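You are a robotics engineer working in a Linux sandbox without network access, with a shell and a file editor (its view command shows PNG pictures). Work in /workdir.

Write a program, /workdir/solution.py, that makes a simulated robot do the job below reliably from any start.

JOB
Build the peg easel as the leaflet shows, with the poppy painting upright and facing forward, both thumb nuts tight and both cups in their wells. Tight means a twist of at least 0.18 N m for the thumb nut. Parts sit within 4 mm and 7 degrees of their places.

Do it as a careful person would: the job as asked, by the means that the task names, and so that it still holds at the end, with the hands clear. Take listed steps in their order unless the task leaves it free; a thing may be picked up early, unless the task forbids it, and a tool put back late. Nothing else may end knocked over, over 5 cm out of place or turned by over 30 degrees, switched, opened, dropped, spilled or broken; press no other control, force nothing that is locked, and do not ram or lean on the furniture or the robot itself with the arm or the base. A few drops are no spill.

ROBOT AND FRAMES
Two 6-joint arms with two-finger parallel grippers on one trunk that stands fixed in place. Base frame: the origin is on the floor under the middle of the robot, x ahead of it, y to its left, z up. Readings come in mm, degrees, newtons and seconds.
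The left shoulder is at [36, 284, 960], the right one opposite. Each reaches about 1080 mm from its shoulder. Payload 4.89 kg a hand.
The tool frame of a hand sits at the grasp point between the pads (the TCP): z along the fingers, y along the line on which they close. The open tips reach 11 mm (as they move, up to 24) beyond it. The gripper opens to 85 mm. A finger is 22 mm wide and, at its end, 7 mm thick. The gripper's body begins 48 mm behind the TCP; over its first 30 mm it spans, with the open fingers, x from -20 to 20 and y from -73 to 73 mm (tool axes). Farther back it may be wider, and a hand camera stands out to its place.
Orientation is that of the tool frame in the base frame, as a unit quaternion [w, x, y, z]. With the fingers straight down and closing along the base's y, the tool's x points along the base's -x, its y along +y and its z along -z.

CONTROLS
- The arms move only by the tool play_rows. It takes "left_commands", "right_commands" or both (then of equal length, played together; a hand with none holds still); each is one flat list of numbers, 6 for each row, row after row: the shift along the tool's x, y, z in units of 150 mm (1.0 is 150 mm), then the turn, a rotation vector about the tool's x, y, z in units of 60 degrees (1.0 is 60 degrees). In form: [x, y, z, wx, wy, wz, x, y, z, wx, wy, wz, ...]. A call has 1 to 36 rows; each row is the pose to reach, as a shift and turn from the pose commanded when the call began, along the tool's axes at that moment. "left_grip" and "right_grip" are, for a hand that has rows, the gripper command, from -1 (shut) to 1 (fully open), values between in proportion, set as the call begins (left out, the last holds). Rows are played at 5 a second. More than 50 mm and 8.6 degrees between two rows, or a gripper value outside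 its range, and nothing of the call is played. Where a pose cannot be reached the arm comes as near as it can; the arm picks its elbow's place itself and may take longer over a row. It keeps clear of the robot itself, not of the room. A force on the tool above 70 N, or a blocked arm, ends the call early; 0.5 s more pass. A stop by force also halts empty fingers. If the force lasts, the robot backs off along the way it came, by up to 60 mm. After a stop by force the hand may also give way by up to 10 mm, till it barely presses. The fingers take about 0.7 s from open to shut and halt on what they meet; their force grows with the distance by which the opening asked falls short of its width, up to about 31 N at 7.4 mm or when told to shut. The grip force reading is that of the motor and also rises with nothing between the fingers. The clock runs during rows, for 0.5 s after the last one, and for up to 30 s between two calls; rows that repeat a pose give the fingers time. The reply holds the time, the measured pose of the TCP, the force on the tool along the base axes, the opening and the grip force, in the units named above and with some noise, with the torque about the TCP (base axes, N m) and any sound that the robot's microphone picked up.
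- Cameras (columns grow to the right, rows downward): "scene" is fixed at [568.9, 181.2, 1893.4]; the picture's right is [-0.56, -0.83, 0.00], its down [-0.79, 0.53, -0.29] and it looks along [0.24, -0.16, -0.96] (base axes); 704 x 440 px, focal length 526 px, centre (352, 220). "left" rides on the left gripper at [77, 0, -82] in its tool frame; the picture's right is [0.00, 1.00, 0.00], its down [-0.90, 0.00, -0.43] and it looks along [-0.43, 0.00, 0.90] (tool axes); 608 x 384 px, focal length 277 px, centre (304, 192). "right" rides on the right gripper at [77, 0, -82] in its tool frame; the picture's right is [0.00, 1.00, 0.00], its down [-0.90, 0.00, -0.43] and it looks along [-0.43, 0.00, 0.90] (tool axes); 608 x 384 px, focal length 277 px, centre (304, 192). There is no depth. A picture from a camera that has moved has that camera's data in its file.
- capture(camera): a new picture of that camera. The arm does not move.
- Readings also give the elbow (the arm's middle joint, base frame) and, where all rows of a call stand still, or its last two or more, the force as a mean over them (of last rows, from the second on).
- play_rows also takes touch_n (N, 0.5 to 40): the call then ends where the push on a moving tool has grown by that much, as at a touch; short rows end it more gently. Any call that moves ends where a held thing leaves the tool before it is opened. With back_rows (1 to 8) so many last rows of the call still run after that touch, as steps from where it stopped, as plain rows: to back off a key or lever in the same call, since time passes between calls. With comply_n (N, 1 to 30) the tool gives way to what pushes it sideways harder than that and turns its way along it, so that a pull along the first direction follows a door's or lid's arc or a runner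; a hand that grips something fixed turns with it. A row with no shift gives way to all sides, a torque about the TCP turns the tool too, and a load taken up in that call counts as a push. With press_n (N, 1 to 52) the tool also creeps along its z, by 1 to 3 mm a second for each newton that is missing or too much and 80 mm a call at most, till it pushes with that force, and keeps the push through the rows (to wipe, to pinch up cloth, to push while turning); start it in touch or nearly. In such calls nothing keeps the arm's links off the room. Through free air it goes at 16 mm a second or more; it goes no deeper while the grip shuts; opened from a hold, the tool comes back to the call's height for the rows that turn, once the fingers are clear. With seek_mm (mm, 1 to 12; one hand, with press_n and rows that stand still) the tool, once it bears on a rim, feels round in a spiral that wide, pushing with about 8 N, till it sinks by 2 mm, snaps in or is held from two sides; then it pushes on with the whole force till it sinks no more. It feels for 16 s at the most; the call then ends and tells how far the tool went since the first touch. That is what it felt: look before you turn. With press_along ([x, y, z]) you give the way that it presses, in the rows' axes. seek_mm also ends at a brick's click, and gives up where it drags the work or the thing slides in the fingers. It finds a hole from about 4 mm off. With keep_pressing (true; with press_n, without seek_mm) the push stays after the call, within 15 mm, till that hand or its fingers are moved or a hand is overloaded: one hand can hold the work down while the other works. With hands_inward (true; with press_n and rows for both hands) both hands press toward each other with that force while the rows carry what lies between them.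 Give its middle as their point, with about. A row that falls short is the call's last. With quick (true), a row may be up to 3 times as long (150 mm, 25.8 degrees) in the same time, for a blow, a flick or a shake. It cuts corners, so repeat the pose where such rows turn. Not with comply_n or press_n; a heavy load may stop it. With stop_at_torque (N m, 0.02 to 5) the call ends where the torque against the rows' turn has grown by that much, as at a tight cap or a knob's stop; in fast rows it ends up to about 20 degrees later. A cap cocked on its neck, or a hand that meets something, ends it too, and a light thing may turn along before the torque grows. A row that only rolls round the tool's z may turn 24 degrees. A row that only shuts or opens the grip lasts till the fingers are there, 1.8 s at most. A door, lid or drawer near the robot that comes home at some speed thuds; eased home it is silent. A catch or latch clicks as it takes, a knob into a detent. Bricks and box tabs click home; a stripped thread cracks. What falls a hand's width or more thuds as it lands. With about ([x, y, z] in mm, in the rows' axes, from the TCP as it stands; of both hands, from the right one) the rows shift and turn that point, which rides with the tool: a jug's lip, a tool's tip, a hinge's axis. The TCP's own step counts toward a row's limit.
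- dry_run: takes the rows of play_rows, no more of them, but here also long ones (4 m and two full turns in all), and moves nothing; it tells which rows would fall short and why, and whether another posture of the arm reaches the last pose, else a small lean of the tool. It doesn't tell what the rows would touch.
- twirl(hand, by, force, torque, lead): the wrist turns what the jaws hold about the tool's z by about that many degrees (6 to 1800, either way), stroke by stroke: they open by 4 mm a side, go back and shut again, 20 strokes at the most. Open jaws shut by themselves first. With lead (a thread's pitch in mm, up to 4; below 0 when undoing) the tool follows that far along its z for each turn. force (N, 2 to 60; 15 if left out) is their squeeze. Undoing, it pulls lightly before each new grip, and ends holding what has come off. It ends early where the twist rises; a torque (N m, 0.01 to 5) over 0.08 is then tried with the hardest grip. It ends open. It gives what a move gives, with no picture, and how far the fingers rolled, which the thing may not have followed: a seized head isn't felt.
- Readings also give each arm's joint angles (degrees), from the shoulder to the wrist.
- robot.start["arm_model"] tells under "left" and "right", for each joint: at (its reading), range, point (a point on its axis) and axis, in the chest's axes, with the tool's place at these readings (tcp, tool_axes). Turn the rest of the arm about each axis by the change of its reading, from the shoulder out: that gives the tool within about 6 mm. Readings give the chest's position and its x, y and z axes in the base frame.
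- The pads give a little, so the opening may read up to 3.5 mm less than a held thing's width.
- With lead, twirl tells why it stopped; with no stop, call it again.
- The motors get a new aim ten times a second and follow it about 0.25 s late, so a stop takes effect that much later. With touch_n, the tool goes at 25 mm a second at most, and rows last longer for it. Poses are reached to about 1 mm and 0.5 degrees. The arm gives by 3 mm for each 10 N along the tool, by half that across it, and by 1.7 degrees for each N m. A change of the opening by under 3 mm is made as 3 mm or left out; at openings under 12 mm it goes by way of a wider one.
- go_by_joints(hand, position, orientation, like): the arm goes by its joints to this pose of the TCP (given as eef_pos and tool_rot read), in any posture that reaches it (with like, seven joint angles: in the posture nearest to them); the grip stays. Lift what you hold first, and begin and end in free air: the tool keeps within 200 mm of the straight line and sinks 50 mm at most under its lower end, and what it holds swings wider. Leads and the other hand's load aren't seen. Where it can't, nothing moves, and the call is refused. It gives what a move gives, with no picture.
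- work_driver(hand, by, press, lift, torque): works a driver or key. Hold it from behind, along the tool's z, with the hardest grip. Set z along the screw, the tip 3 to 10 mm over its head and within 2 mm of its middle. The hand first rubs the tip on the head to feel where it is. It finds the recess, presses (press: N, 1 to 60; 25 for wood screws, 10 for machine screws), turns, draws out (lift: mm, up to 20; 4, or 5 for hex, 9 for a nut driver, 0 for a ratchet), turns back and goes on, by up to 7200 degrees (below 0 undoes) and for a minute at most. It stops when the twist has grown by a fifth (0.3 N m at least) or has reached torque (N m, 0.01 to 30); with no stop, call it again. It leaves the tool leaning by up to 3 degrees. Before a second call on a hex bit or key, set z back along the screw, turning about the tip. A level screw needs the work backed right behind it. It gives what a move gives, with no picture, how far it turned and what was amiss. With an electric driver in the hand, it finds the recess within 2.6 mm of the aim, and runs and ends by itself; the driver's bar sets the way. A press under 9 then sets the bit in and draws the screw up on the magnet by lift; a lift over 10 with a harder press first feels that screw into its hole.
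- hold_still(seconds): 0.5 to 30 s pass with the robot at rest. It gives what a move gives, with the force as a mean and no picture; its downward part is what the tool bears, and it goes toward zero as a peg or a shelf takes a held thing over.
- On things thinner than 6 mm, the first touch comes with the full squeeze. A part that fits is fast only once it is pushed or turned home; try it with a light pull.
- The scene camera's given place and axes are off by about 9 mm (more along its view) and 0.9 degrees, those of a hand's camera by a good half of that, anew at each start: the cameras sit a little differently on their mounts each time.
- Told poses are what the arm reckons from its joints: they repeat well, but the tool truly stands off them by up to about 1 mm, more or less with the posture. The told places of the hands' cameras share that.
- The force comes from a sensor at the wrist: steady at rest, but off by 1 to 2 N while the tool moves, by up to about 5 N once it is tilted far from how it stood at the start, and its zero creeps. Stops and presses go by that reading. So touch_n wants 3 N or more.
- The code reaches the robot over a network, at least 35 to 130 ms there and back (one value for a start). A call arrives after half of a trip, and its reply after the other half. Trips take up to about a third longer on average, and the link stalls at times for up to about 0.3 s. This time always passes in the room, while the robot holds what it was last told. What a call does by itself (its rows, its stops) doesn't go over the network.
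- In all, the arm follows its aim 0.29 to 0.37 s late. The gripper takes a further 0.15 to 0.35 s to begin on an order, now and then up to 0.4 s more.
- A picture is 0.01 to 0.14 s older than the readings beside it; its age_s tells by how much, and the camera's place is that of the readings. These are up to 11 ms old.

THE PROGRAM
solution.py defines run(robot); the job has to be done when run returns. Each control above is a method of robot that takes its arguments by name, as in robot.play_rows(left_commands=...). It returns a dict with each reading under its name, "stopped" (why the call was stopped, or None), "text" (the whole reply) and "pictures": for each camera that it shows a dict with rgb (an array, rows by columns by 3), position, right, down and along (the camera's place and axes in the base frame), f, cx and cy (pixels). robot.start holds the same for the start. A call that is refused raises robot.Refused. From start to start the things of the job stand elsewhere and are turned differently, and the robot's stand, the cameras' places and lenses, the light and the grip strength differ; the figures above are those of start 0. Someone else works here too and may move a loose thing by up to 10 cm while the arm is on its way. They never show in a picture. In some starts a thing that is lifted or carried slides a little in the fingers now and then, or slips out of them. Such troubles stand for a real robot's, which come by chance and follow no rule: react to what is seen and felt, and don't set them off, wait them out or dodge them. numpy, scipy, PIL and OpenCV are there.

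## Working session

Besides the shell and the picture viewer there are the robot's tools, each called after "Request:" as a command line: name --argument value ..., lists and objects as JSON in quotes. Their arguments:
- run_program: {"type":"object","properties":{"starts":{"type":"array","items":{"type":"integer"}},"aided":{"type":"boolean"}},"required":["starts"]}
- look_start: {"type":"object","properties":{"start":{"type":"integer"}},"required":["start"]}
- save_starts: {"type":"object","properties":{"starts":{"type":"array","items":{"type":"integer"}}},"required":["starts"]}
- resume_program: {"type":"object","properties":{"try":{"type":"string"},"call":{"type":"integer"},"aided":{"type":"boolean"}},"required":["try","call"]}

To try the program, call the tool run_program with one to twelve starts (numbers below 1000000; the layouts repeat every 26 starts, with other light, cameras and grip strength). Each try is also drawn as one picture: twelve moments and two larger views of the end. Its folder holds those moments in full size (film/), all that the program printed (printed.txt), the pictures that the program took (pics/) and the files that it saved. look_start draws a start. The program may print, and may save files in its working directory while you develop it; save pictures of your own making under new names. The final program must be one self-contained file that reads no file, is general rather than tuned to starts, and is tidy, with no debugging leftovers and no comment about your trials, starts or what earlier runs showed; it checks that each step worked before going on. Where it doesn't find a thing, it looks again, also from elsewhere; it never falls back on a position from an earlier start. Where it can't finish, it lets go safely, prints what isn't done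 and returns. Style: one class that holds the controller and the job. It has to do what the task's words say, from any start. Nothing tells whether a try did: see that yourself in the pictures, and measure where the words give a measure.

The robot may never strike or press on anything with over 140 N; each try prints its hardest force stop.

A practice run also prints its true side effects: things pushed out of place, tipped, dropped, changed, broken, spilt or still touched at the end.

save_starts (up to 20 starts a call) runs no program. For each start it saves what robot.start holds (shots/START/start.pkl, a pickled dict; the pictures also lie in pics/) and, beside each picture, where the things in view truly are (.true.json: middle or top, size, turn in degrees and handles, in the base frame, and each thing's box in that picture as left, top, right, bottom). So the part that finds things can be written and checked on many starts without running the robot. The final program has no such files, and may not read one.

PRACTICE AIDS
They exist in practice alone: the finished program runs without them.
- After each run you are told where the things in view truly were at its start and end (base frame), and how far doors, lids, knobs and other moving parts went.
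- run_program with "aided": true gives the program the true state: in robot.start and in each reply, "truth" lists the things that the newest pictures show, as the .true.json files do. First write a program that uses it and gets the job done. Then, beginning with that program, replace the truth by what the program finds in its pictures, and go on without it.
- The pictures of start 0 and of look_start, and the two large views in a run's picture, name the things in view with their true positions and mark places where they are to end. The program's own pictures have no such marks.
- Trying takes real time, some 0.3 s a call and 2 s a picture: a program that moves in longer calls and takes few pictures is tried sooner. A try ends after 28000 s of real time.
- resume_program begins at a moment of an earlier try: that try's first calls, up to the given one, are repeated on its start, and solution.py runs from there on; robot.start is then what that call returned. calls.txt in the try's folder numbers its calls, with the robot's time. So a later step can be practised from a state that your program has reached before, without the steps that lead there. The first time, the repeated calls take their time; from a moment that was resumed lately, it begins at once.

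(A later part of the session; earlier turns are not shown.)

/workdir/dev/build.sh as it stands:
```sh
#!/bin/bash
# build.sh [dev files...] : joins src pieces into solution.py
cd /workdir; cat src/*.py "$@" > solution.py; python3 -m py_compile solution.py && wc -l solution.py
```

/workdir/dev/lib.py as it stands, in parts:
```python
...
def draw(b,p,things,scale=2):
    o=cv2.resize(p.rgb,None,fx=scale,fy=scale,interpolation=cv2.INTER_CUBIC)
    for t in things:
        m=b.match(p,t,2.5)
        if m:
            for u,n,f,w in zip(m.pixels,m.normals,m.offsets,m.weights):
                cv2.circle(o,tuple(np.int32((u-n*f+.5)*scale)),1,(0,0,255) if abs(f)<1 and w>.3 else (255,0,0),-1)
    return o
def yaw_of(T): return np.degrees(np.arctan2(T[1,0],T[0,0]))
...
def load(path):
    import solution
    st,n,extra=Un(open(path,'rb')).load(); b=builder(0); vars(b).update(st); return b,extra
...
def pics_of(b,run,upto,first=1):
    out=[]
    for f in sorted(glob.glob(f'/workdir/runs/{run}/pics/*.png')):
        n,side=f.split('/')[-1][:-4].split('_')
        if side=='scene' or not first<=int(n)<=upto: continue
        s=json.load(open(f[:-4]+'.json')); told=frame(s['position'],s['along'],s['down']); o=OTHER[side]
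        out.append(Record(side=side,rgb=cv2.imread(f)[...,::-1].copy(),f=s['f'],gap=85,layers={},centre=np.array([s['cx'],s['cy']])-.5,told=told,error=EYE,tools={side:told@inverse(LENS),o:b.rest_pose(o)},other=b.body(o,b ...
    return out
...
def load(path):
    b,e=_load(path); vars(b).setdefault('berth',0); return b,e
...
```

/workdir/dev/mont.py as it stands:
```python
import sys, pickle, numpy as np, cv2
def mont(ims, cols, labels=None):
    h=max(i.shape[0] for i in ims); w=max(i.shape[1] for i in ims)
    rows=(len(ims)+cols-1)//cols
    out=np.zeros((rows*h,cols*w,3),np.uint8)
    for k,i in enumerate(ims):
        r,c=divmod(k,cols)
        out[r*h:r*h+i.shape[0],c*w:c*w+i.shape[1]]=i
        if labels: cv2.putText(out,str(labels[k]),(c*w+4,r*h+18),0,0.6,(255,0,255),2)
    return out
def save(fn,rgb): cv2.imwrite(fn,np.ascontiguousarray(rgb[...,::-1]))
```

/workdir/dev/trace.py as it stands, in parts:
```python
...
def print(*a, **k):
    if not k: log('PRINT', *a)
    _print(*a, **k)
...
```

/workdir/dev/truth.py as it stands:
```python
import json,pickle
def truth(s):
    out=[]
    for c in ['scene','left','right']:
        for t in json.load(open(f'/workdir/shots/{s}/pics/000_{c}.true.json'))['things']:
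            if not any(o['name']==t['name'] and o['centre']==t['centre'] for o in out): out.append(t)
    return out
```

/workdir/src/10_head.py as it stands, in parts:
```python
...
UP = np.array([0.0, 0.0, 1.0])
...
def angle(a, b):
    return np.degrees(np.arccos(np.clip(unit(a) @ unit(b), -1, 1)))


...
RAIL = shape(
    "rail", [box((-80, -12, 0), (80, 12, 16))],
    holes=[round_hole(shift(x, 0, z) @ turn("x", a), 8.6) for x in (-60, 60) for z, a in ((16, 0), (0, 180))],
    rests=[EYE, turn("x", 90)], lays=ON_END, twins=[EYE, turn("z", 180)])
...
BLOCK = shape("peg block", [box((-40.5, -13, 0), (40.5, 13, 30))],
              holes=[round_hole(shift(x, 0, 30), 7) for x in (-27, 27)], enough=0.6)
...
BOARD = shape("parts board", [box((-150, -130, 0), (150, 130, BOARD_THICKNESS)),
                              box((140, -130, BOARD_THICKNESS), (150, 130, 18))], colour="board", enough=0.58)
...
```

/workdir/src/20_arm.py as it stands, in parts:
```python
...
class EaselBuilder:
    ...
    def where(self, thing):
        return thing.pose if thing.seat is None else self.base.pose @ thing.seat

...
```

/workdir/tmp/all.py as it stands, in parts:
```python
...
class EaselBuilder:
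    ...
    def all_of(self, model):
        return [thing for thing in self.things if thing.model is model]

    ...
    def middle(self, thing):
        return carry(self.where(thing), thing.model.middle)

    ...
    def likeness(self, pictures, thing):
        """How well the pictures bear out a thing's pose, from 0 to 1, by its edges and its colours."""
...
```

```bash
cd /workdir; cp solution.py tmp/clean_063.py; dev/build.sh dev/trace.py
```

```text
2601 solution.py
```

Request:
run_program --starts '[5011,5000]' --aided true

```text
start 5011: the program ran to its end; ended at 913 s after 396 calls; force stops 0; side effects: none; picture: runs/064_start5011/film.png
truly, at the start (base frame, mm): easel base middle [907.0, -18.0, 770.0], turned -88.0 degrees; easel upright middle [863.0, 205.0, 754.0], turned -90.0 degrees; easel peg middle [719.0, 312.0, 754.0], turned 68.0 degrees; dipper cup middle [701.0, 252.0, 759.0], turned -58.0 degrees; easel upright middle [863.0, 149.0, 754.0], turned -90.0 degrees; easel peg middle [950.0, 374.0, 754.0], turned -13.0 degrees; dipper cup middle [704.0, -225.0, 758.0], turned 159.0 degrees; canvas ledge middle [867.0, -209.0, 760.0], turned -5.0 degrees; poppy field painting middle [852.0, -393.0, 811.0], turned 175.0 degrees; top canvas holder middle [824.0, -300.0, 757.0], turned -177.0 degrees; head rail middle [897.0, 256.0, 754.0], turned 176.0 degrees; thumb nut middle [873.0, 308.0, 753.0], turned -81.0 degrees; thumb nut middle [754.0, 383.0, 747.0], turned 119.0 degrees; ledge parts board middle [860.0, -298.0, 753.0], turned -95.0 degrees
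truly, at the end (base frame, mm): easel base middle [805.0, -44.0, 770.0], turned -91.0 degrees; easel upright middle [840.0, -104.0, 892.0], turned -91.0 degrees; easel peg middle [819.0, -104.0, 815.0], turned -93.0 degrees; dipper cup middle [701.0, 252.0, 759.0], turned -58.0 degrees; easel upright middle [841.0, 16.0, 892.0], turned -91.0 degrees; easel peg middle [952.0, 373.0, 754.0], turned -13.0 degrees; dipper cup middle [704.0, -225.0, 758.0], turned 159.0 degrees; canvas ledge middle [867.0, -209.0, 760.0], turned -5.0 degrees; poppy field painting middle [852.0, -393.0, 811.0], turned 175.0 degrees; top canvas holder middle [824.0, -300.0, 757.0], turned -177.0 degrees; head rail middle [897.0, 255.0, 754.0], turned 176.0 degrees; thumb nut middle [873.0, 307.0, 753.0], turned -81.0 degrees; thumb nut middle [754.0, 383.0, 747.0], turned 120.0 degrees
Setback: the fingers met something on their way to the peg.
Setback: the fingers met something on their way to the peg.
Setback: the fingers met something on their way to the peg.
Setback: the fingers met something on their way to the peg.
Setback: the fingers met something on their way to the peg.
Setback: the fingers met something on their way to the peg.
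Setback: the fingers met something on their way to the peg.
Setback: the fingers met something on their way to the peg.
Cannot go on: too many setbacks.
Not done: peg, ledge, painting, holder, rail, nut, nut, cup, cup

start 5000: the program ran to its end; ended at 2030 s after 941 calls; force stops 0; side effects: none; picture: runs/064_start5000/film.png
truly, at the start (base frame, mm): easel base middle [819.0, -130.0, 770.0], turned -90.0 degrees; easel upright middle [816.0, 106.0, 754.0], turned -84.0 degrees; easel peg middle [853.0, 240.0, 772.0], turned -84.0 degrees; dipper cup middle [702.0, 160.0, 761.0], turned -84.0 degrees; easel upright middle [821.0, 50.0, 754.0], turned -84.0 degrees; easel peg middle [802.0, 224.0, 754.0], turned -97.0 degrees; dipper cup middle [657.0, -403.0, 761.0], turned -136.0 degrees; canvas ledge middle [786.0, -305.0, 760.0], turned 3.0 degrees; poppy field painting middle [797.0, -489.0, 811.0], turned -177.0 degrees; top canvas holder middle [836.0, -392.0, 757.0], turned 3.0 degrees; head rail middle [847.0, 169.0, 754.0], turned 6.0 degrees; thumb nut middle [813.0, 282.0, 751.0], turned 143.0 degrees; thumb nut middle [754.0, 266.0, 753.0], turned 178.0 degrees; ledge parts board middle [791.0, -394.0, 753.0], turned -87.0 degrees; upright parts board middle [809.0, 146.0, 758.0], turned -84.0 degrees
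truly, at the end (base frame, mm): easel base middle [756.0, -128.0, 770.0], turned 76.0 degrees; easel upright middle [709.0, -178.0, 892.0], turned 75.0 degrees; dipper cup middle [843.0, -103.0, 775.0], turned 98.0 degrees; easel upright middle [736.0, -61.0, 892.0], turned 76.0 degrees; dipper cup middle [822.0, -190.0, 775.0], turned 167.0 degrees; canvas ledge middle [744.0, -124.0, 838.0], turned 77.0 degrees; poppy field painting middle [735.0, -122.0, 908.0], turned 77.0 degrees; top canvas holder middle [717.0, -118.0, 973.0], turned 77.0 degrees; head rail middle [699.0, -114.0, 1002.0], turned -103.0 degrees; thumb nut middle [711.0, -55.0, 1017.0], turned -86.0 degrees; thumb nut middle [683.0, -171.0, 1017.0], turned 61.0 degrees; ledge parts board middle [791.0, -394.0, 753.0], turned -87.0 degrees
The easel is built.
```

```bash
cd /workdir; awk '/=== install peg/{c++} c>=2' runs/064_start5011/log.txt | cut -c1-260 | head -70; ls runs/064_start5011/*.pkl
```

```text
[220] === install peg t 444.2 real 424
[228] inspect left peg [952.25 374.89 754.89] yaw 177.1 tilt 89.2 like 0.72 3
[228] grasp left peg cost 10.8 open 23 tip [-4.09  0.    3.5 ] z [-0.98  0.   -0.17] x [-0.17  0.    0.98] 
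[232]   last look peg [0.67 0.78 0.63 0.75] points 42
[234]     l  {'touch_n': 6} pos [944.3 365.8 775.2] F [ 0.  -0.3  1. ] T [ 0.03 -0.02 -0.01] gap 22.8 stopped in row 6 (left hand): TOUCH 
[235] SETBACK in grasp : the fingers met something on their way to the peg
[235] PRINT Setback: the fingers met something on their way to the peg.
[242] inspect right base [803.93 -43.15 769.77] yaw -90.6 tilt 0.1 like 0.94 2
[242] === install peg t 504.2 real 476
[250] inspect left peg [952.39 375.07 754.82] yaw 4.7 tilt 90.0 like 0.72 3
[250] grasp left peg cost 11.3 open 23 tip [-4.09  0.    3.5 ] z [-0.98  0.   -0.17] x [-0.17  0.    0.98] 
[254]   last look peg [0.69 0.77 0.63 0.76] points 42
[256]     l  {'touch_n': 6} pos [943.4 365.2 775.2] F [ 0.3 -0.5  1.3] T [0.02 0.06 0.02] gap 23.2 stopped in row 6 (left hand): TOUCH 
[257] SETBACK in grasp : the fingers met something on their way to the peg
[257] PRINT Setback: the fingers met something on their way to the peg.
[264] inspect right base [803.82 -43.1  769.66] yaw -90.6 tilt 0.1 like 0.93 2
[264] === install peg t 562.8 real 526
[272] inspect left peg [952.47 374.98 754.78] yaw -76.0 tilt 89.4 like 0.71 3
[272] grasp left peg cost 12.6 open 23 tip [-4.09  0.    3.5 ] z [-0.98  0.   -0.17] x [-0.17  0.    0.98] 
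[276]   last look peg [0.68 0.77 0.64 0.76] points 42
[278]     l  {'touch_n': 6} pos [944.6 365.7 775.3] F [ 0.1 -0.9  1.6] T [0.1  0.03 0.03] gap 22.8 stopped in row 6 (left hand): TOUCH 
[279] SETBACK in grasp : the fingers met something on their way to the peg
[279] PRINT Setback: the fingers met something on their way to the peg.
[280]   SHORT left [ 500.  470. 1040.] (np.float64(3.5369478367656293), np.float64(0.49948986215806535))
[287] inspect right base [803.87 -43.12 769.93] yaw -90.6 tilt 0.1 like 0.94 2
[287] === install peg t 623.2 real 575
[295] inspect left peg [952.53 374.64 754.72] yaw -105.9 tilt 88.6 like 0.73 3
[295] grasp left peg cost 13.6 open 23 tip [-4.09  0.    3.5 ] z [-0.98  0.   -0.17] x [-0.17  0.    0.98] 
[299]   last look peg [0.66 0.77 0.63 0.76] points 42
[301]     l  {'touch_n': 6} pos [943.7 364.9 775.4] F [ 0.7 -0.6  1.3] T [0.04 0.06 0.01] gap 23.2 stopped in row 6 (left hand): TOUCH 
[302] SETBACK in grasp : the fingers met something on their way to the peg
[302] PRINT Setback: the fingers met something on their way to the peg.
[309] inspect right base [803.95 -43.14 769.81] yaw -90.6 tilt 0.1 like 0.93 2
[309] === install peg t 682.4 real 626
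[317] inspect left peg [952.57 374.86 754.72] yaw -109.9 tilt 88.7 like 0.71 3
[317] grasp left peg cost 12.9 open 23 tip [-4.09  0.    3.5 ] z [-0.98  0.   -0.17] x [-0.17  0.    0.98] 
[321]   last look peg [0.68 0.77 0.65 0.76] points 42
[323]     l  {'touch_n': 6} pos [944.  364.9 775.5] F [ 1.1 -0.5  1.6] T [0.08 0.06 0.03] gap 22.8 stopped in row 6 (left hand): TOUCH 
[324] SETBACK in grasp : the fingers met something on their way to the peg
[324] PRINT Setback: the fingers met something on their way to the peg.
[325]   SHORT left [ 500.  470. 1040.] (np.float64(3.082207001484397), np.float64(0.3437736457600313))
[332] inspect right base [804.03 -43.19 769.7 ] yaw -90.6 tilt 0.1 like 0.93 2
[332] === install peg t 743.6 real 677
[341] inspect left peg [952.65 374.82 754.93] yaw -104.5 tilt 88.7 like 0.72 3
[341] grasp left peg cost 13.1 open 30 tip [-4.09  0.    3.5 ] z [-0.98  0.   -0.17] x [-0.17  0.    0.98] 
[345]   last look peg [0.67 0.77 0.64 0.76] points 42
[347]     l  {'touch_n': 6} pos [944.7 365.5 775.7] F [ 0.3 -0.9  1.7] T [0.1  0.08 0.05] gap 29.7 stopped in row 6 (left hand): TOUCH 
[348] SETBACK in grasp : the fingers met something on their way to the peg
[348] PRINT Setback: the fingers met something on their way to the peg.
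[355] inspect right base [803.85 -43.12 769.9 ] yaw -90.6 tilt 0.2 like 0.94 2
[355] === install peg t 804.2 real 731
[363] inspect left peg [952.69 374.85 754.35] yaw -91.1 tilt 88.9 like 0.72 3
[363] grasp left peg cost 16.5 open 23 tip [-4.09  0.    3.5 ] z [-0.98  0.   -0.17] x [-0.17  0.    0.98] 
[367]   last look peg [0.66 0.77 0.63 0.75] points 42
[369]     l  {'touch_n': 6} pos [944.4 365.3 775.3] F [ 0.  -0.8  1.7] T [0.08 0.06 0.03] gap 23.7 stopped in row 6 (left hand): TOUCH 
[370] SETBACK in grasp : the fingers met something on their way to the peg
[370] PRINT Setback: the fingers met something on their way to the peg.
[377] inspect right base [804.11 -43.06 769.8 ] yaw -90.6 tilt 0.2 like 0.93 2
[377] === install peg t 863.6 real 778
[385] inspect left peg [952.47 375.   754.66] yaw -91.9 tilt 89.2 like 0.72 3
[385] grasp left peg cost 14.2 open 23 tip [-4.09  0.    3.5 ] z [-0.98  0.   -0.17] x [ 0.17  0.   -0.98] 
[388]   last look peg [0.77 0.78 0.69 0.76] points 66
[390]     l  {'touch_n': 6} pos [944.4 362.2 775.4] F [ 0.2 -0.8  1.6] T [0.06 0.05 0.02] gap 23.2 stopped in row 6 (left hand): TOUCH 
[391] SETBACK in grasp : the fingers met something on their way to the peg
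[391] PRINT Setback: the fingers met something on their way to the peg.
[391] PRINT Cannot go on: too many setbacks.
[395] PRINT Not done: peg, ledge, painting, holder, rail, nut, nut, cup, cup
[395] END t 912.8 real 818 pics 123
[395] OWN base [804.33 -43.14] -90.6 fast [False, False]
[395] VERDICT FAILED upr 1.1 | upr 0.7 | peg 0.4 | peg UNSEEN | ledge UNSEEN | painting UNSEEN | holder UNSEEN | rail UNSEEN | nut UNSEEN | nut UNSEEN | cup UNSEEN | cup UNSEEN
runs/064_start5011/c0028_move.pkl
runs/064_start5011/c0028_stock.pkl
runs/064_start5011/c0052_install.pkl
runs/064_start5011/c0112_install.pkl
runs/064_start5011/c0158_install.pkl
runs/064_start5011/c0220_install.pkl
runs/064_start5011/c0235_recover.pkl
runs/064_start5011/c0242_install.pkl
runs/064_start5011/c0257_recover.pkl
runs/064_start5011/c0264_install.pkl
runs/064_start5011/c0279_recover.pkl
runs/064_start5011/c0287_install.pkl
runs/064_start5011/c0302_recover.pkl
runs/064_start5011/c0309_install.pkl
runs/064_start5011/c0324_recover.pkl
runs/064_start5011/c0332_install.pkl
runs/064_start5011/c0348_recover.pkl
runs/064_start5011/c0355_install.pkl
runs/064_start5011/c0370_recover.pkl
runs/064_start5011/c0377_install.pkl
```

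```bash
cd /workdir; cat src/20_arm.py
```

```text
def blobs(image, radius):
    """By how much each cell outshines all pairs of opposite cells this far away: lines and edges get nothing."""
    padded, (rows, columns) = np.pad(image, radius, mode="edge"), image.shape
    around = np.array([padded[i:i + rows, j:j + columns] for i, j, _ in np.int32(ring(radius, 24)[0] + radius + 0.5)])
    return image - np.minimum(around[:12], around[12:]).max(0)


class Setback(Exception):
    """A step did not work out."""


TROUBLES = Setback, ArithmeticError, LookupError, ValueError, cv2.error


class EaselBuilder:
    def __init__(self, robot):
        self.robot = robot
        self.reading = dict(robot.start)
        self.random = np.random.default_rng(0)
        self.links = {side: self.measure_links(side) for side in SIDES}
        self.aim = {side: self.tool(side) for side in SIDES}
        self.trim = {side: EYE for side in SIDES}
        self.mount = {side: EYE for side in SIDES}
        self.gains = {side: np.ones(3) for side in SIDES}
        self.held = {side: None for side in SIDES}
        self.things, self.lost, self.trail = [], [], []
        self.base = self.site = self.yaw = None
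        self.doubt = self.berth = 0
        self.tasks = self.leaflet()
        self.table = Record(height=740.0, near=None, far=None)

    # ------------------------------------------------------------ kinematics

    def measure_links(self, side):
        model = self.robot.start["arm_model"][side]
        point, across = np.array(model["point"], float), np.array(model["axis"][1], float)
        flat = point - np.outer(point @ across, across)
        down = np.array(model["tool_axes"][2], float)
        wrist = point[5] + unit(model["axis"][5]) * (unit(model["axis"][5]) @ (point[6] - point[5]))
        return Record(root=point[0] + self.robot.start["chest position"], upper=length(flat[3] - flat[1]),
                      fore=length(flat[4] - flat[3]), offset=(wrist - point[0]) @ across,
                      wrist=length(wrist - point[5]), hand=(model["tcp"] - wrist) @ down,
                      limits=np.delete(np.array(model["range"], float), 2, axis=0))

    def solve_joints(self, side, poses):
        """Joint angles for tool poses, and how many mm of reach are to spare (negative: out of reach)."""
        arm, sign = self.links[side], SIDES[side]
        poses = np.asarray(poses)
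        x, z = poses[..., :3, 0], poses[..., :3, 2]
        wrist = poses[..., :3, 3] - arm.hand * z - arm.root
        heading = np.arctan2(wrist[..., 1], wrist[..., 0])
        heading = heading - np.arcsin(np.clip(arm.offset / length(wrist[..., :2]), -1, 1))
        ahead = np.stack([np.cos(heading), np.sin(heading), 0 * heading], -1)
        across = np.cross(UP, ahead)
        link = unit(np.cross(z, across))
        end = wrist - arm.wrist * link
        out, up = (end * ahead).sum(-1), end[..., 2]
        span = np.hypot(out, up)
        elbow = np.arccos(np.clip((span ** 2 - arm.upper ** 2 - arm.fore ** 2) / (2 * arm.upper * arm.fore), -1, 1))
        shoulder = np.arctan2(out, up) - np.arctan2(arm.fore * np.sin(elbow), arm.upper + arm.fore * np.cos(elbow))
        pitch = shoulder + elbow + np.pi / 2 - np.arctan2((link * ahead).sum(-1), link[..., 2])
        swing = np.arccos(np.clip(-sign * (z * across).sum(-1), -1, 1))
        roll = -sign * np.arctan2((np.cross(x, link) * z).sum(-1), -(link * x).sum(-1))
        joints = np.degrees(np.stack([-sign * heading, shoulder, elbow, pitch, swing, roll], -1))
        joints[..., 3] = (joints[..., 3] + 75) % 360 - 75
        allowed = ((joints > arm.limits[:, 0] + 2.5) & (joints < arm.limits[:, 1] - 2.5)).all(-1)
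        allowed &= (joints[..., 2] < 145) & (joints[..., 3] > 25) & (joints[..., 4] > 24) & (joints[..., 4] < 140)
        return joints, np.where(allowed, arm.upper + arm.fore - span - 3, -99.0)

    def skeleton(self, side, joints):
        """The tool's poses at these joint angles, and the ends of the arm's links."""
        arm, sign = self.links[side], SIDES[side]
        heading, shoulder, elbow, pitch, swing, roll = np.radians(joints).T[..., None]
        ahead = np.cos(heading) * [1, 0, 0] - sign * np.sin(heading) * [0, 1, 0]
        across = np.cos(heading) * [0, 1, 0] + sign * np.sin(heading) * [1, 0, 0]
        upper, fore, link, normal = (np.sin(a) * ahead + np.cos(a) * UP for a in (
            shoulder, shoulder + elbow, shoulder + elbow - pitch + np.pi / 2, shoulder + elbow - pitch + np.pi))
        bend = arm.root + arm.upper * upper
        end = bend + arm.fore * fore
        knuckle = end + arm.offset * across
        z = np.sin(swing) * normal - sign * np.cos(swing) * across
        out = np.cos(swing) * normal + sign * np.sin(swing) * across
        x, y = -np.cos(roll) * link - np.sin(roll) * out, sign * (np.cos(roll) * out - np.sin(roll) * link)
        poses = np.tile(EYE, z.shape[:-1] + (1, 1))
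        poses[..., :3, :] = np.stack([x, y, z, knuckle + arm.wrist * link + arm.hand * z], -1)
        return poses, np.stack([arm.root + 0 * bend, bend, end, knuckle, knuckle + arm.wrist * link], -2)

    def arm_balls(self, side, pose):
        """Balls that fill the arm behind the hand."""
        ends = self.skeleton(side, self.solve_joints(side, pose)[0])[1]
        return np.c_[ARM_BALLS[:, :5] @ ends, ARM_BALLS[:, 5] + self.berth]

    # ------------------------------------------------------------ readings and calls

    def tool(self, side):
        pose = shift(*self.reading[side + "_eef_pos"])
        pose[:3, :3] = Rotation.from_quat(np.roll(self.reading[side + "_tool_rot"], -1)).as_matrix()
        return pose

    def gap(self, side):
        return float(np.clip(self.reading[side + "_finger_gap"], 0, 85))

    def force(self, side):
        return np.array(self.reading[side + "_force"], float)

    def call(self, control, **arguments):
        try:
            reply = getattr(self.robot, control)(**arguments)
        except self.robot.Refused as refusal:
            raise Setback(f"{control} was refused: {refusal}") from None
        self.reading.update(reply)
        for side, thing in self.held.items():
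            if thing:
                thing.pose = self.tool(side) @ thing.grip
        return reply

    def play(self, side, poses, gap=None, **options):
        """Plays tool poses as rows, in as many calls as it takes; tells why it stopped, if it did."""
        poses = list(poses)
        if gap is not None:
            options[side + "_grip"] = float(np.clip(gap / 42.5 - 1, -1, 1))
        while poses:
            rows = np.array([untwist(inverse(self.aim[side]) @ pose) for pose in poses[:36]])
            too_far = np.flatnonzero(length(rows[:, 3:]) > 100)
            rows = rows[:too_far[0]] if len(too_far) else rows
            commands = (rows / [150, 150, 150, 60, 60, 60]).ravel().tolist()
            reply = self.call("play_rows", **{side + "_commands": commands}, **options)
            self.aim[side], poses = poses[len(rows) - 1], poses[len(rows):]
            short = "out of reach" in reply["text"] and max(apart(self.tool(side), self.aim[side])) > 2
            stopped = reply["stopped"]
            if "leant on" in reply["text"]:
                stopped, self.berth = "it leant on something", min(self.berth + 6, 18)
            if stopped or short or "press_n" in options or "comply_n" in options:
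                self.aim[side] = self.tool(side)
            if stopped:
                return stopped
            if short:
                raise Setback(f"the {side} hand fell short of its goal")
        return None

    def line(self, side, goal, step=25.0, **options):
        """Moves the tool straight to goal, by step mm a row."""
        self.make_way(side, [goal])
        start = self.aim[side]
        way = untwist(inverse(start) @ goal)
        count = int(np.ceil(max(length(way[:3]) / step, length(way[3:]) / min(step / 3, 6), 0.5)))
        return self.play(side, [start @ twist(way * (k + 1) / count) for k in range(count)], **options)

    def ease(self, side, free):
        """Takes the push off a tool that has given way under it; free is the force that it read without a push."""
        tool = self.tool(side)
        push = (self.force(side) - free) @ tool[:3, :3]
        self.aim[side] = tool
        if length(push) > 4:
            self.aim[side] = tool @ shift(*-push * COMPLIANCE)
            self.play(side, [tool] * 2)
            self.aim[side] = self.tool(side)

    def set_gap(self, side, gap):
        if gap == 0 or abs(gap - self.gap(side)) > 3:
            self.play(side, [self.aim[side]] * 2, gap)

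    # ------------------------------------------------------------ clearance and free moves

    def body(self, side, pose, gap, load=None):
        """Balls that fill an arm with its tool at pose, and points of its load (a model and its grip)."""
        hand = hand_balls(round(gap))
        balls = [np.c_[carry(pose, hand[:, :3]), hand[:, 3]], self.arm_balls(side, pose)]
        if load:
            balls.append(dots(carry(pose @ load[1], load[0])))
        return np.vstack(balls)

    def load(self, side):
        thing = self.held[side]
        return thing and (carry(inverse(thing.pose), self.cloud(thing)), thing.grip)

    def family(self, thing):
        """A thing with all that is mounted on it."""
        return [thing] + [t for t in self.things if t.seat is not None and thing.model is BASE]

    def cloud(self, thing):
        return np.vstack([carry(self.where(t), t.model.cloud) for t in self.family(thing)])

    def where(self, thing):
        return thing.pose if thing.seat is None else self.base.pose @ thing.seat

    def room(self, balls, without=(), ground=1):
        """The least distance of balls from the things, the leaflet and (times ground) the table and its boards."""
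        centres, radii = balls[:, :3], balls[:, 3]
        height = centres[:, 2] - self.table.height
        before = np.maximum(self.table.near - centres[:, 0], 0) if self.table.near else 0
        least = ground * (np.where(before > 0, np.hypot(np.maximum(height, 0), before), height) - radii).min()
        if self.table.far:
            behind = (self.table.far + 0.55 * height - centres[:, 0]) * 0.87 - radii
            least = min(least, np.maximum(behind, height - 290 - radii).min())
        return self.room_among(balls, without, least, ground)

    def room_among(self, balls, without, least=50.0, ground=1):
        """The least distance of balls from the things, if it is under least."""
        centres, radii = balls[:, :3], balls[:, 3]
        for thing in self.things:
            if any(thing is t for t in without):
                continue
            pose = self.where(thing)
            near = length(centres - carry(pose, thing.model.middle)) - radii - thing.model.radius < least
            if near.any():
                for place, half, is_rod in thing.model.solids:
                    gap = (distances(centres[near], pose @ place, half, is_rod) - radii[near]).min()
                    least = min(least, gap * (ground if thing.model is BOARD else 1))
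        return least

    def other_arm(self, side, pose=None):
        """Balls for the other arm and its load, where it is or with its tool at pose."""
        other = OTHER[side]
        balls = self.body(other, self.aim[other] if pose is None else pose, self.gap(other), self.load(other))
        return balls[(balls[:, 3] > 10) | (np.arange(len(balls)) % 4 == 0)]

    def between(self, balls, other):
        """The least distance between the balls of two arms."""
        some = balls[(balls[:, 3] > 10) | (np.arange(len(balls)) % 4 == 0)]
        return (length(some[:, None, :3] - other[:, :3]) - some[:, 3:] - other[:, 3]).min()

    def free_room(self, side, pose, other, gap=None):
        """The clearance from everything else of an arm and what it holds, or the space between its empty fingers."""
        thing, gap = self.held[side], self.gap(side) if gap is None else gap
        balls = self.body(side, pose, gap, self.load(side) or (span(gap), EYE))
        return min(self.between(balls, other) - 15, self.room(balls, self.family(thing) if thing else ()))

    def arm_room(self, side, poses):
        """How far an arm stays from the other one with its tool at these poses."""
        other = self.other_arm(side)
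        return min(self.between(self.body(side, pose, self.gap(side), self.load(side)), other) for pose in poses)

    def make_way(self, side, poses):
        """Sends the other arm aside if this one would come too near to it at one of these poses."""
        if self.arm_room(side, poses) < 10 and not self.park(OTHER[side]) and self.arm_room(side, poses) < 0:
            raise Setback("the arms block each other")

    def joint_leg(self, side, a, b, step):
        """Tool poses from joints a to joints b, easing in and out."""
        rough = self.skeleton(side, np.linspace(a, b, 9))[0]
        shifts = length(np.diff(rough[:, :3, 3], axis=0))
        turns = np.degrees(np.arccos(np.clip(((rough[1:, :3, :3] * rough[:-1, :3, :3]).sum((1, 2)) - 1) / 2, -1, 1)))
        count = int(np.ceil(8 * max(shifts.max() / step, turns.max() / min(step / 5, 7), 1 / 8)))
        speeds = np.r_[0.35, 0.7, np.ones(count - 1), 0.7, 0.35]
        return self.skeleton(side, a + np.outer(np.cumsum(speeds) / speeds.sum(), b - a))[0]

    def corners(self, side, start, goal):
        """Poses by way of which the tool might get round what stands between start and goal."""
        a, b = self.solve_joints(side, [start, goal])[0]
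        poses = [shift(z=h) @ pose @ shift(x, 0, -z) for pose in (start, goal)
                 for x, z, h in ((0, 45, 0), (0, 100, 0), (0, 90, 80), (50, 70, 0))]
        middles = list(self.skeleton(side, np.linspace(a, b, 5)[1:-1])[0])
        rests = [self.rest_pose(side) @ turn("z", roll) for roll in (0, 90, -90)]
        for pose in [start, goal] + middles + rests:
            inward = unit((self.links[side].root - pose[:3, 3]) * [1, 1, 0])
            moves = (50, 0), (120, 0), (200, 0), (280, 0), (110, 70), (200, 70), (290, 70), (260, 160), (40, 150)
            poses += [shift(*h * UP + d * inward) @ pose for h, d in moves]
        return poses + [pose for hand, pose in self.trail if hand == side][-4:]

    def route(self, side, goal, margin=6):
        """Joint angles of the corners of a clear way to goal, or None. A load keeps low and over the table."""
        start, other, thing = self.aim[side], self.other_arm(side), self.held[side]
        ends = [self.free_room(side, pose, other) for pose in (start, goal)]
        if self.solve_joints(side, goal)[1] < 0 or ends[1] < 0:
            return None

        def is_clear(pose):
            gone = length(pose[:3, 3] - [start[:3, 3], goal[:3, 3]])
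            wanted = min(margin, *(0.8 * np.minimum(ends, 15) - 1 + margin / 130 * gone + 0.2 * np.minimum(ends, 0)))
            return self.free_room(side, pose, other) >= wanted

        def is_open(a, b):
            poses = self.joint_leg(side, a, b, 22)
            return all(is_clear(poses[k]) for k in sorted(range(len(poses)), key=lambda k: -((k + 1) & -(k + 1))))

        joints = self.solve_joints(side, [start, goal])[0]
        if is_open(*joints):
            return joints
        poses = self.corners(side, start, goal)
        spares = self.solve_joints(side, poses)[1]
        poses = [start, goal] + [pose for pose, spare in zip(poses, spares) if spare > 0 and is_clear(pose)]
        joints = self.solve_joints(side, poses)[0]
        costs = length((joints[:, None] - joints) * [1, 1, 0.6, 0.4, 0.4, 0.3]) + 4
        if thing:
            x, _, z = np.array([carry(pose @ thing.grip, thing.model.middle) for pose in poses]).T
            costs += np.clip(self.table.near + 50 - x, 0, 60) + 0.03 * (z - self.table.height)
        tried = set()
        while len(tried) < 300:
            before = dijkstra(costs, indices=0, return_predecessors=True)[1]
            if before[1] < 0:
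                return None
            way = [1]
            while way[0]:
                way.insert(0, before[way[0]])
            for leg in [leg for leg in zip(way, way[1:]) if leg not in tried]:
                tried.add(leg)
                if not is_open(*joints[list(leg)]):
                    costs[leg] = np.inf
                    break
            else:
                return joints[way]
        return None

    def travel(self, side, goal, gap=None):
        """Takes the tool to goal by a clear way, sending the other arm aside if need be."""
        if gap is not None and gap < self.gap(side):
            self.set_gap(side, gap)
            if self.gap(side) > gap + 5:
                self.draw_back(side, 85)
                raise Setback("something stands between the fingers")
        for margin, aside in ((20, False), (20, not self.held[OTHER[side]]), (6, False), (6, True)):
            if aside:
                self.park_other(side)
            way = self.route(side, goal, margin)
            if way is not None:
                break
        else:
            raise Setback(f"no clear way for the {side} hand")
        self.follow(side, way)
        if gap is not None:
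            self.set_gap(side, gap)

    def follow(self, side, way):
        """Moves an arm through the corners of a route."""
        for a, b in zip(way, way[1:]):
            self.trail.append((side, self.aim[side]))
            stopped = self.play(side, self.joint_leg(side, a, b, 28 if self.held[side] else 42))
            if stopped:
                raise Setback(f"the {side} arm was stopped: {stopped}")
            miss = apart(self.tool(side), self.aim[side])[0]
            if miss > 2:
                meant, self.aim[side] = self.aim[side], self.tool(side)
                if miss > 15 or self.line(side, meant, step=8):
                    raise Setback(f"the {side} hand fell short of its goal")

    def rest_pose(self, side):
        return shift(500, 470 * SIDES[side], self.table.height + 300) @ DOWN

    def park(self, side):
        """Takes an arm aside; tells whether it is there."""
        goal = self.rest_pose(side)
        if apart(self.aim[side], goal)[0] < 12:
            return True
        for margin in (20, 6):
            way = self.route(side, goal, margin)
            if way is not None:
                self.follow(side, way)
                return True
        return False

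    def park_other(self, side):
        """Takes the other arm aside; if this one is in the way it goes first, or both go back the way they came."""
        for hand, pose in [(side, self.rest_pose(side))] + self.trail[:-17:-1]:
            if self.park(OTHER[side]):
                return
            way = self.route(hand, pose)
            if way is not None:
                self.follow(hand, way)
        raise Setback("the arms block each other")
```

```bash
cd /workdir; export OMP_NUM_THREADS=1 OPENBLAS_NUM_THREADS=1; cat > tmp/a1.py <<'E'
exec(open('/workdir/dev/lib.py').read())
b,_=load('runs/064_start5011/c0220_install.pkl')
for t in b.things: print(t.model.name, b.middle(t), round(yaw_of(b.where(t)),1), round(angle(b.where(t)[:3,2],UP),1))
P=pics_of(b,'064_start5011',300)
print([(p.n,p.side) for p in P])
blk=b.all_of(BLOCK)[0]
Q=[p for p in P if p.n>240][:6]
print([p.n for p in Q])
out=[draw(b,p,[blk]+b.all_of(BOARD)+b.all_of(RAIL),1) for p in Q]
cv2.imwrite('tmp/v1.png',np.vstack([np.hstack(out[0:2]),np.hstack(out[2:4]),np.hstack(out[4:6])])[...,::-1])
print([b.likeness([p],blk) for p in Q], b.likeness(P[:12],blk))
E
python3 tmp/a1.py
```

```text
base [803.46 -43.13 769.68] -90.7 0.0
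parts board [ 859.63 -297.75  749.3 ] -4.7 0.0
parts board [861.07 245.16 747.66] -0.2 0.3
ledge [ 866.67 -208.72  761.  ] -4.7 0.6
holder [ 823.58 -299.75  758.05] -176.6 0.8
painting [ 851.55 -391.72  812.32] 175.2 0.2
upright [840.07  17.43 892.41] -90.5 12.1
upright [ 838.38 -103.23  892.  ] -90.4 12.1
rail [897.65 256.03 753.63] -3.7 0.4
peg block [941.4  334.93 760.25] 0.0 0.5
cup [ 703.26 -223.6   759.29] 0.4 15.1
cup [701.12 252.4  758.02] -0.6 17.3
nut [874.2  307.99 752.2 ] -0.1 4.3
nut [755.78 383.26 747.09] -177.0 6.7
peg [ 817.88 -103.59  815.77] -0.6 81.2
peg [951.44 374.28 752.01] -101.8 88.5
rack [ 851.61 -391.58  757.32] 175.2 0.2
[(4, 'left'), (6, 'left'), (9, 'left'), (11, 'left'), (15, 'left'), (18, 'left'), (22, 'right'), (25, 'right'), (27, 'right'), (30, 'right'), (32, 'right'), (35, 'right'), (38, 'right'), (42, 'right'), (49, 'right'), (64, 'right'), (66, 'right'), (69, 'left'), (72, 'left'), (81, 'left'), (87, 'left'), (90, 'left'), (93, 'left'), (94, 'right'), (101, 'left'), (102, 'right'), (105, 'left'), (106, 'right'), (109, 'left'), (110, 'right'), (114, 'left'), (115, 'right'), (118, 'left'), (119, 'right'), (121, 'left'), (122, 'right'), (125, 'left'), (126, 'right'), (131, 'right'), (135, 'right'), (140, 'left'), (142, 'left'), (147, 'left'), (152, 'left'), (155, 'left'), (158, 'left'), (159, 'right'), (163, 'left'), (164, 'right'), (168, 'left'), (169, 'right'), (172, 'left'), (173, 'right'), (175, 'left'), (176, 'right'), (183, 'left'), (186, 'left'), (189, 'left'), (191, 'left'), (194, 'left'), (199, 'left'), (204, 'left'), (208, 'left'), (211, 'left'), (212, 'right'), (217, 'left'), (218, 'right'), (221, 'left'), (222, 'right'), (224, 'left'), (225, 'right'), (227, 'left'), (228, 'right'), (232, 'right'), (235, 'right'), (249, 'right'),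 (255, 'right'), (258, 'left'), (260, 'left'), (264, 'left'), (268, 'left'), (277, 'right'), (279, 'right'), (282, 'left'), (285, 'left'), (288, 'left'), (292, 'left')]
[249, 255, 258, 260, 264, 268]
[np.float64(0.5552152511337181), 0.0, np.float64(0.7663569949102985), np.float64(0.13169713204865144), np.float64(0.16616680582701704), np.float64(0.16474553783824936)] 0.7646115544621849
```

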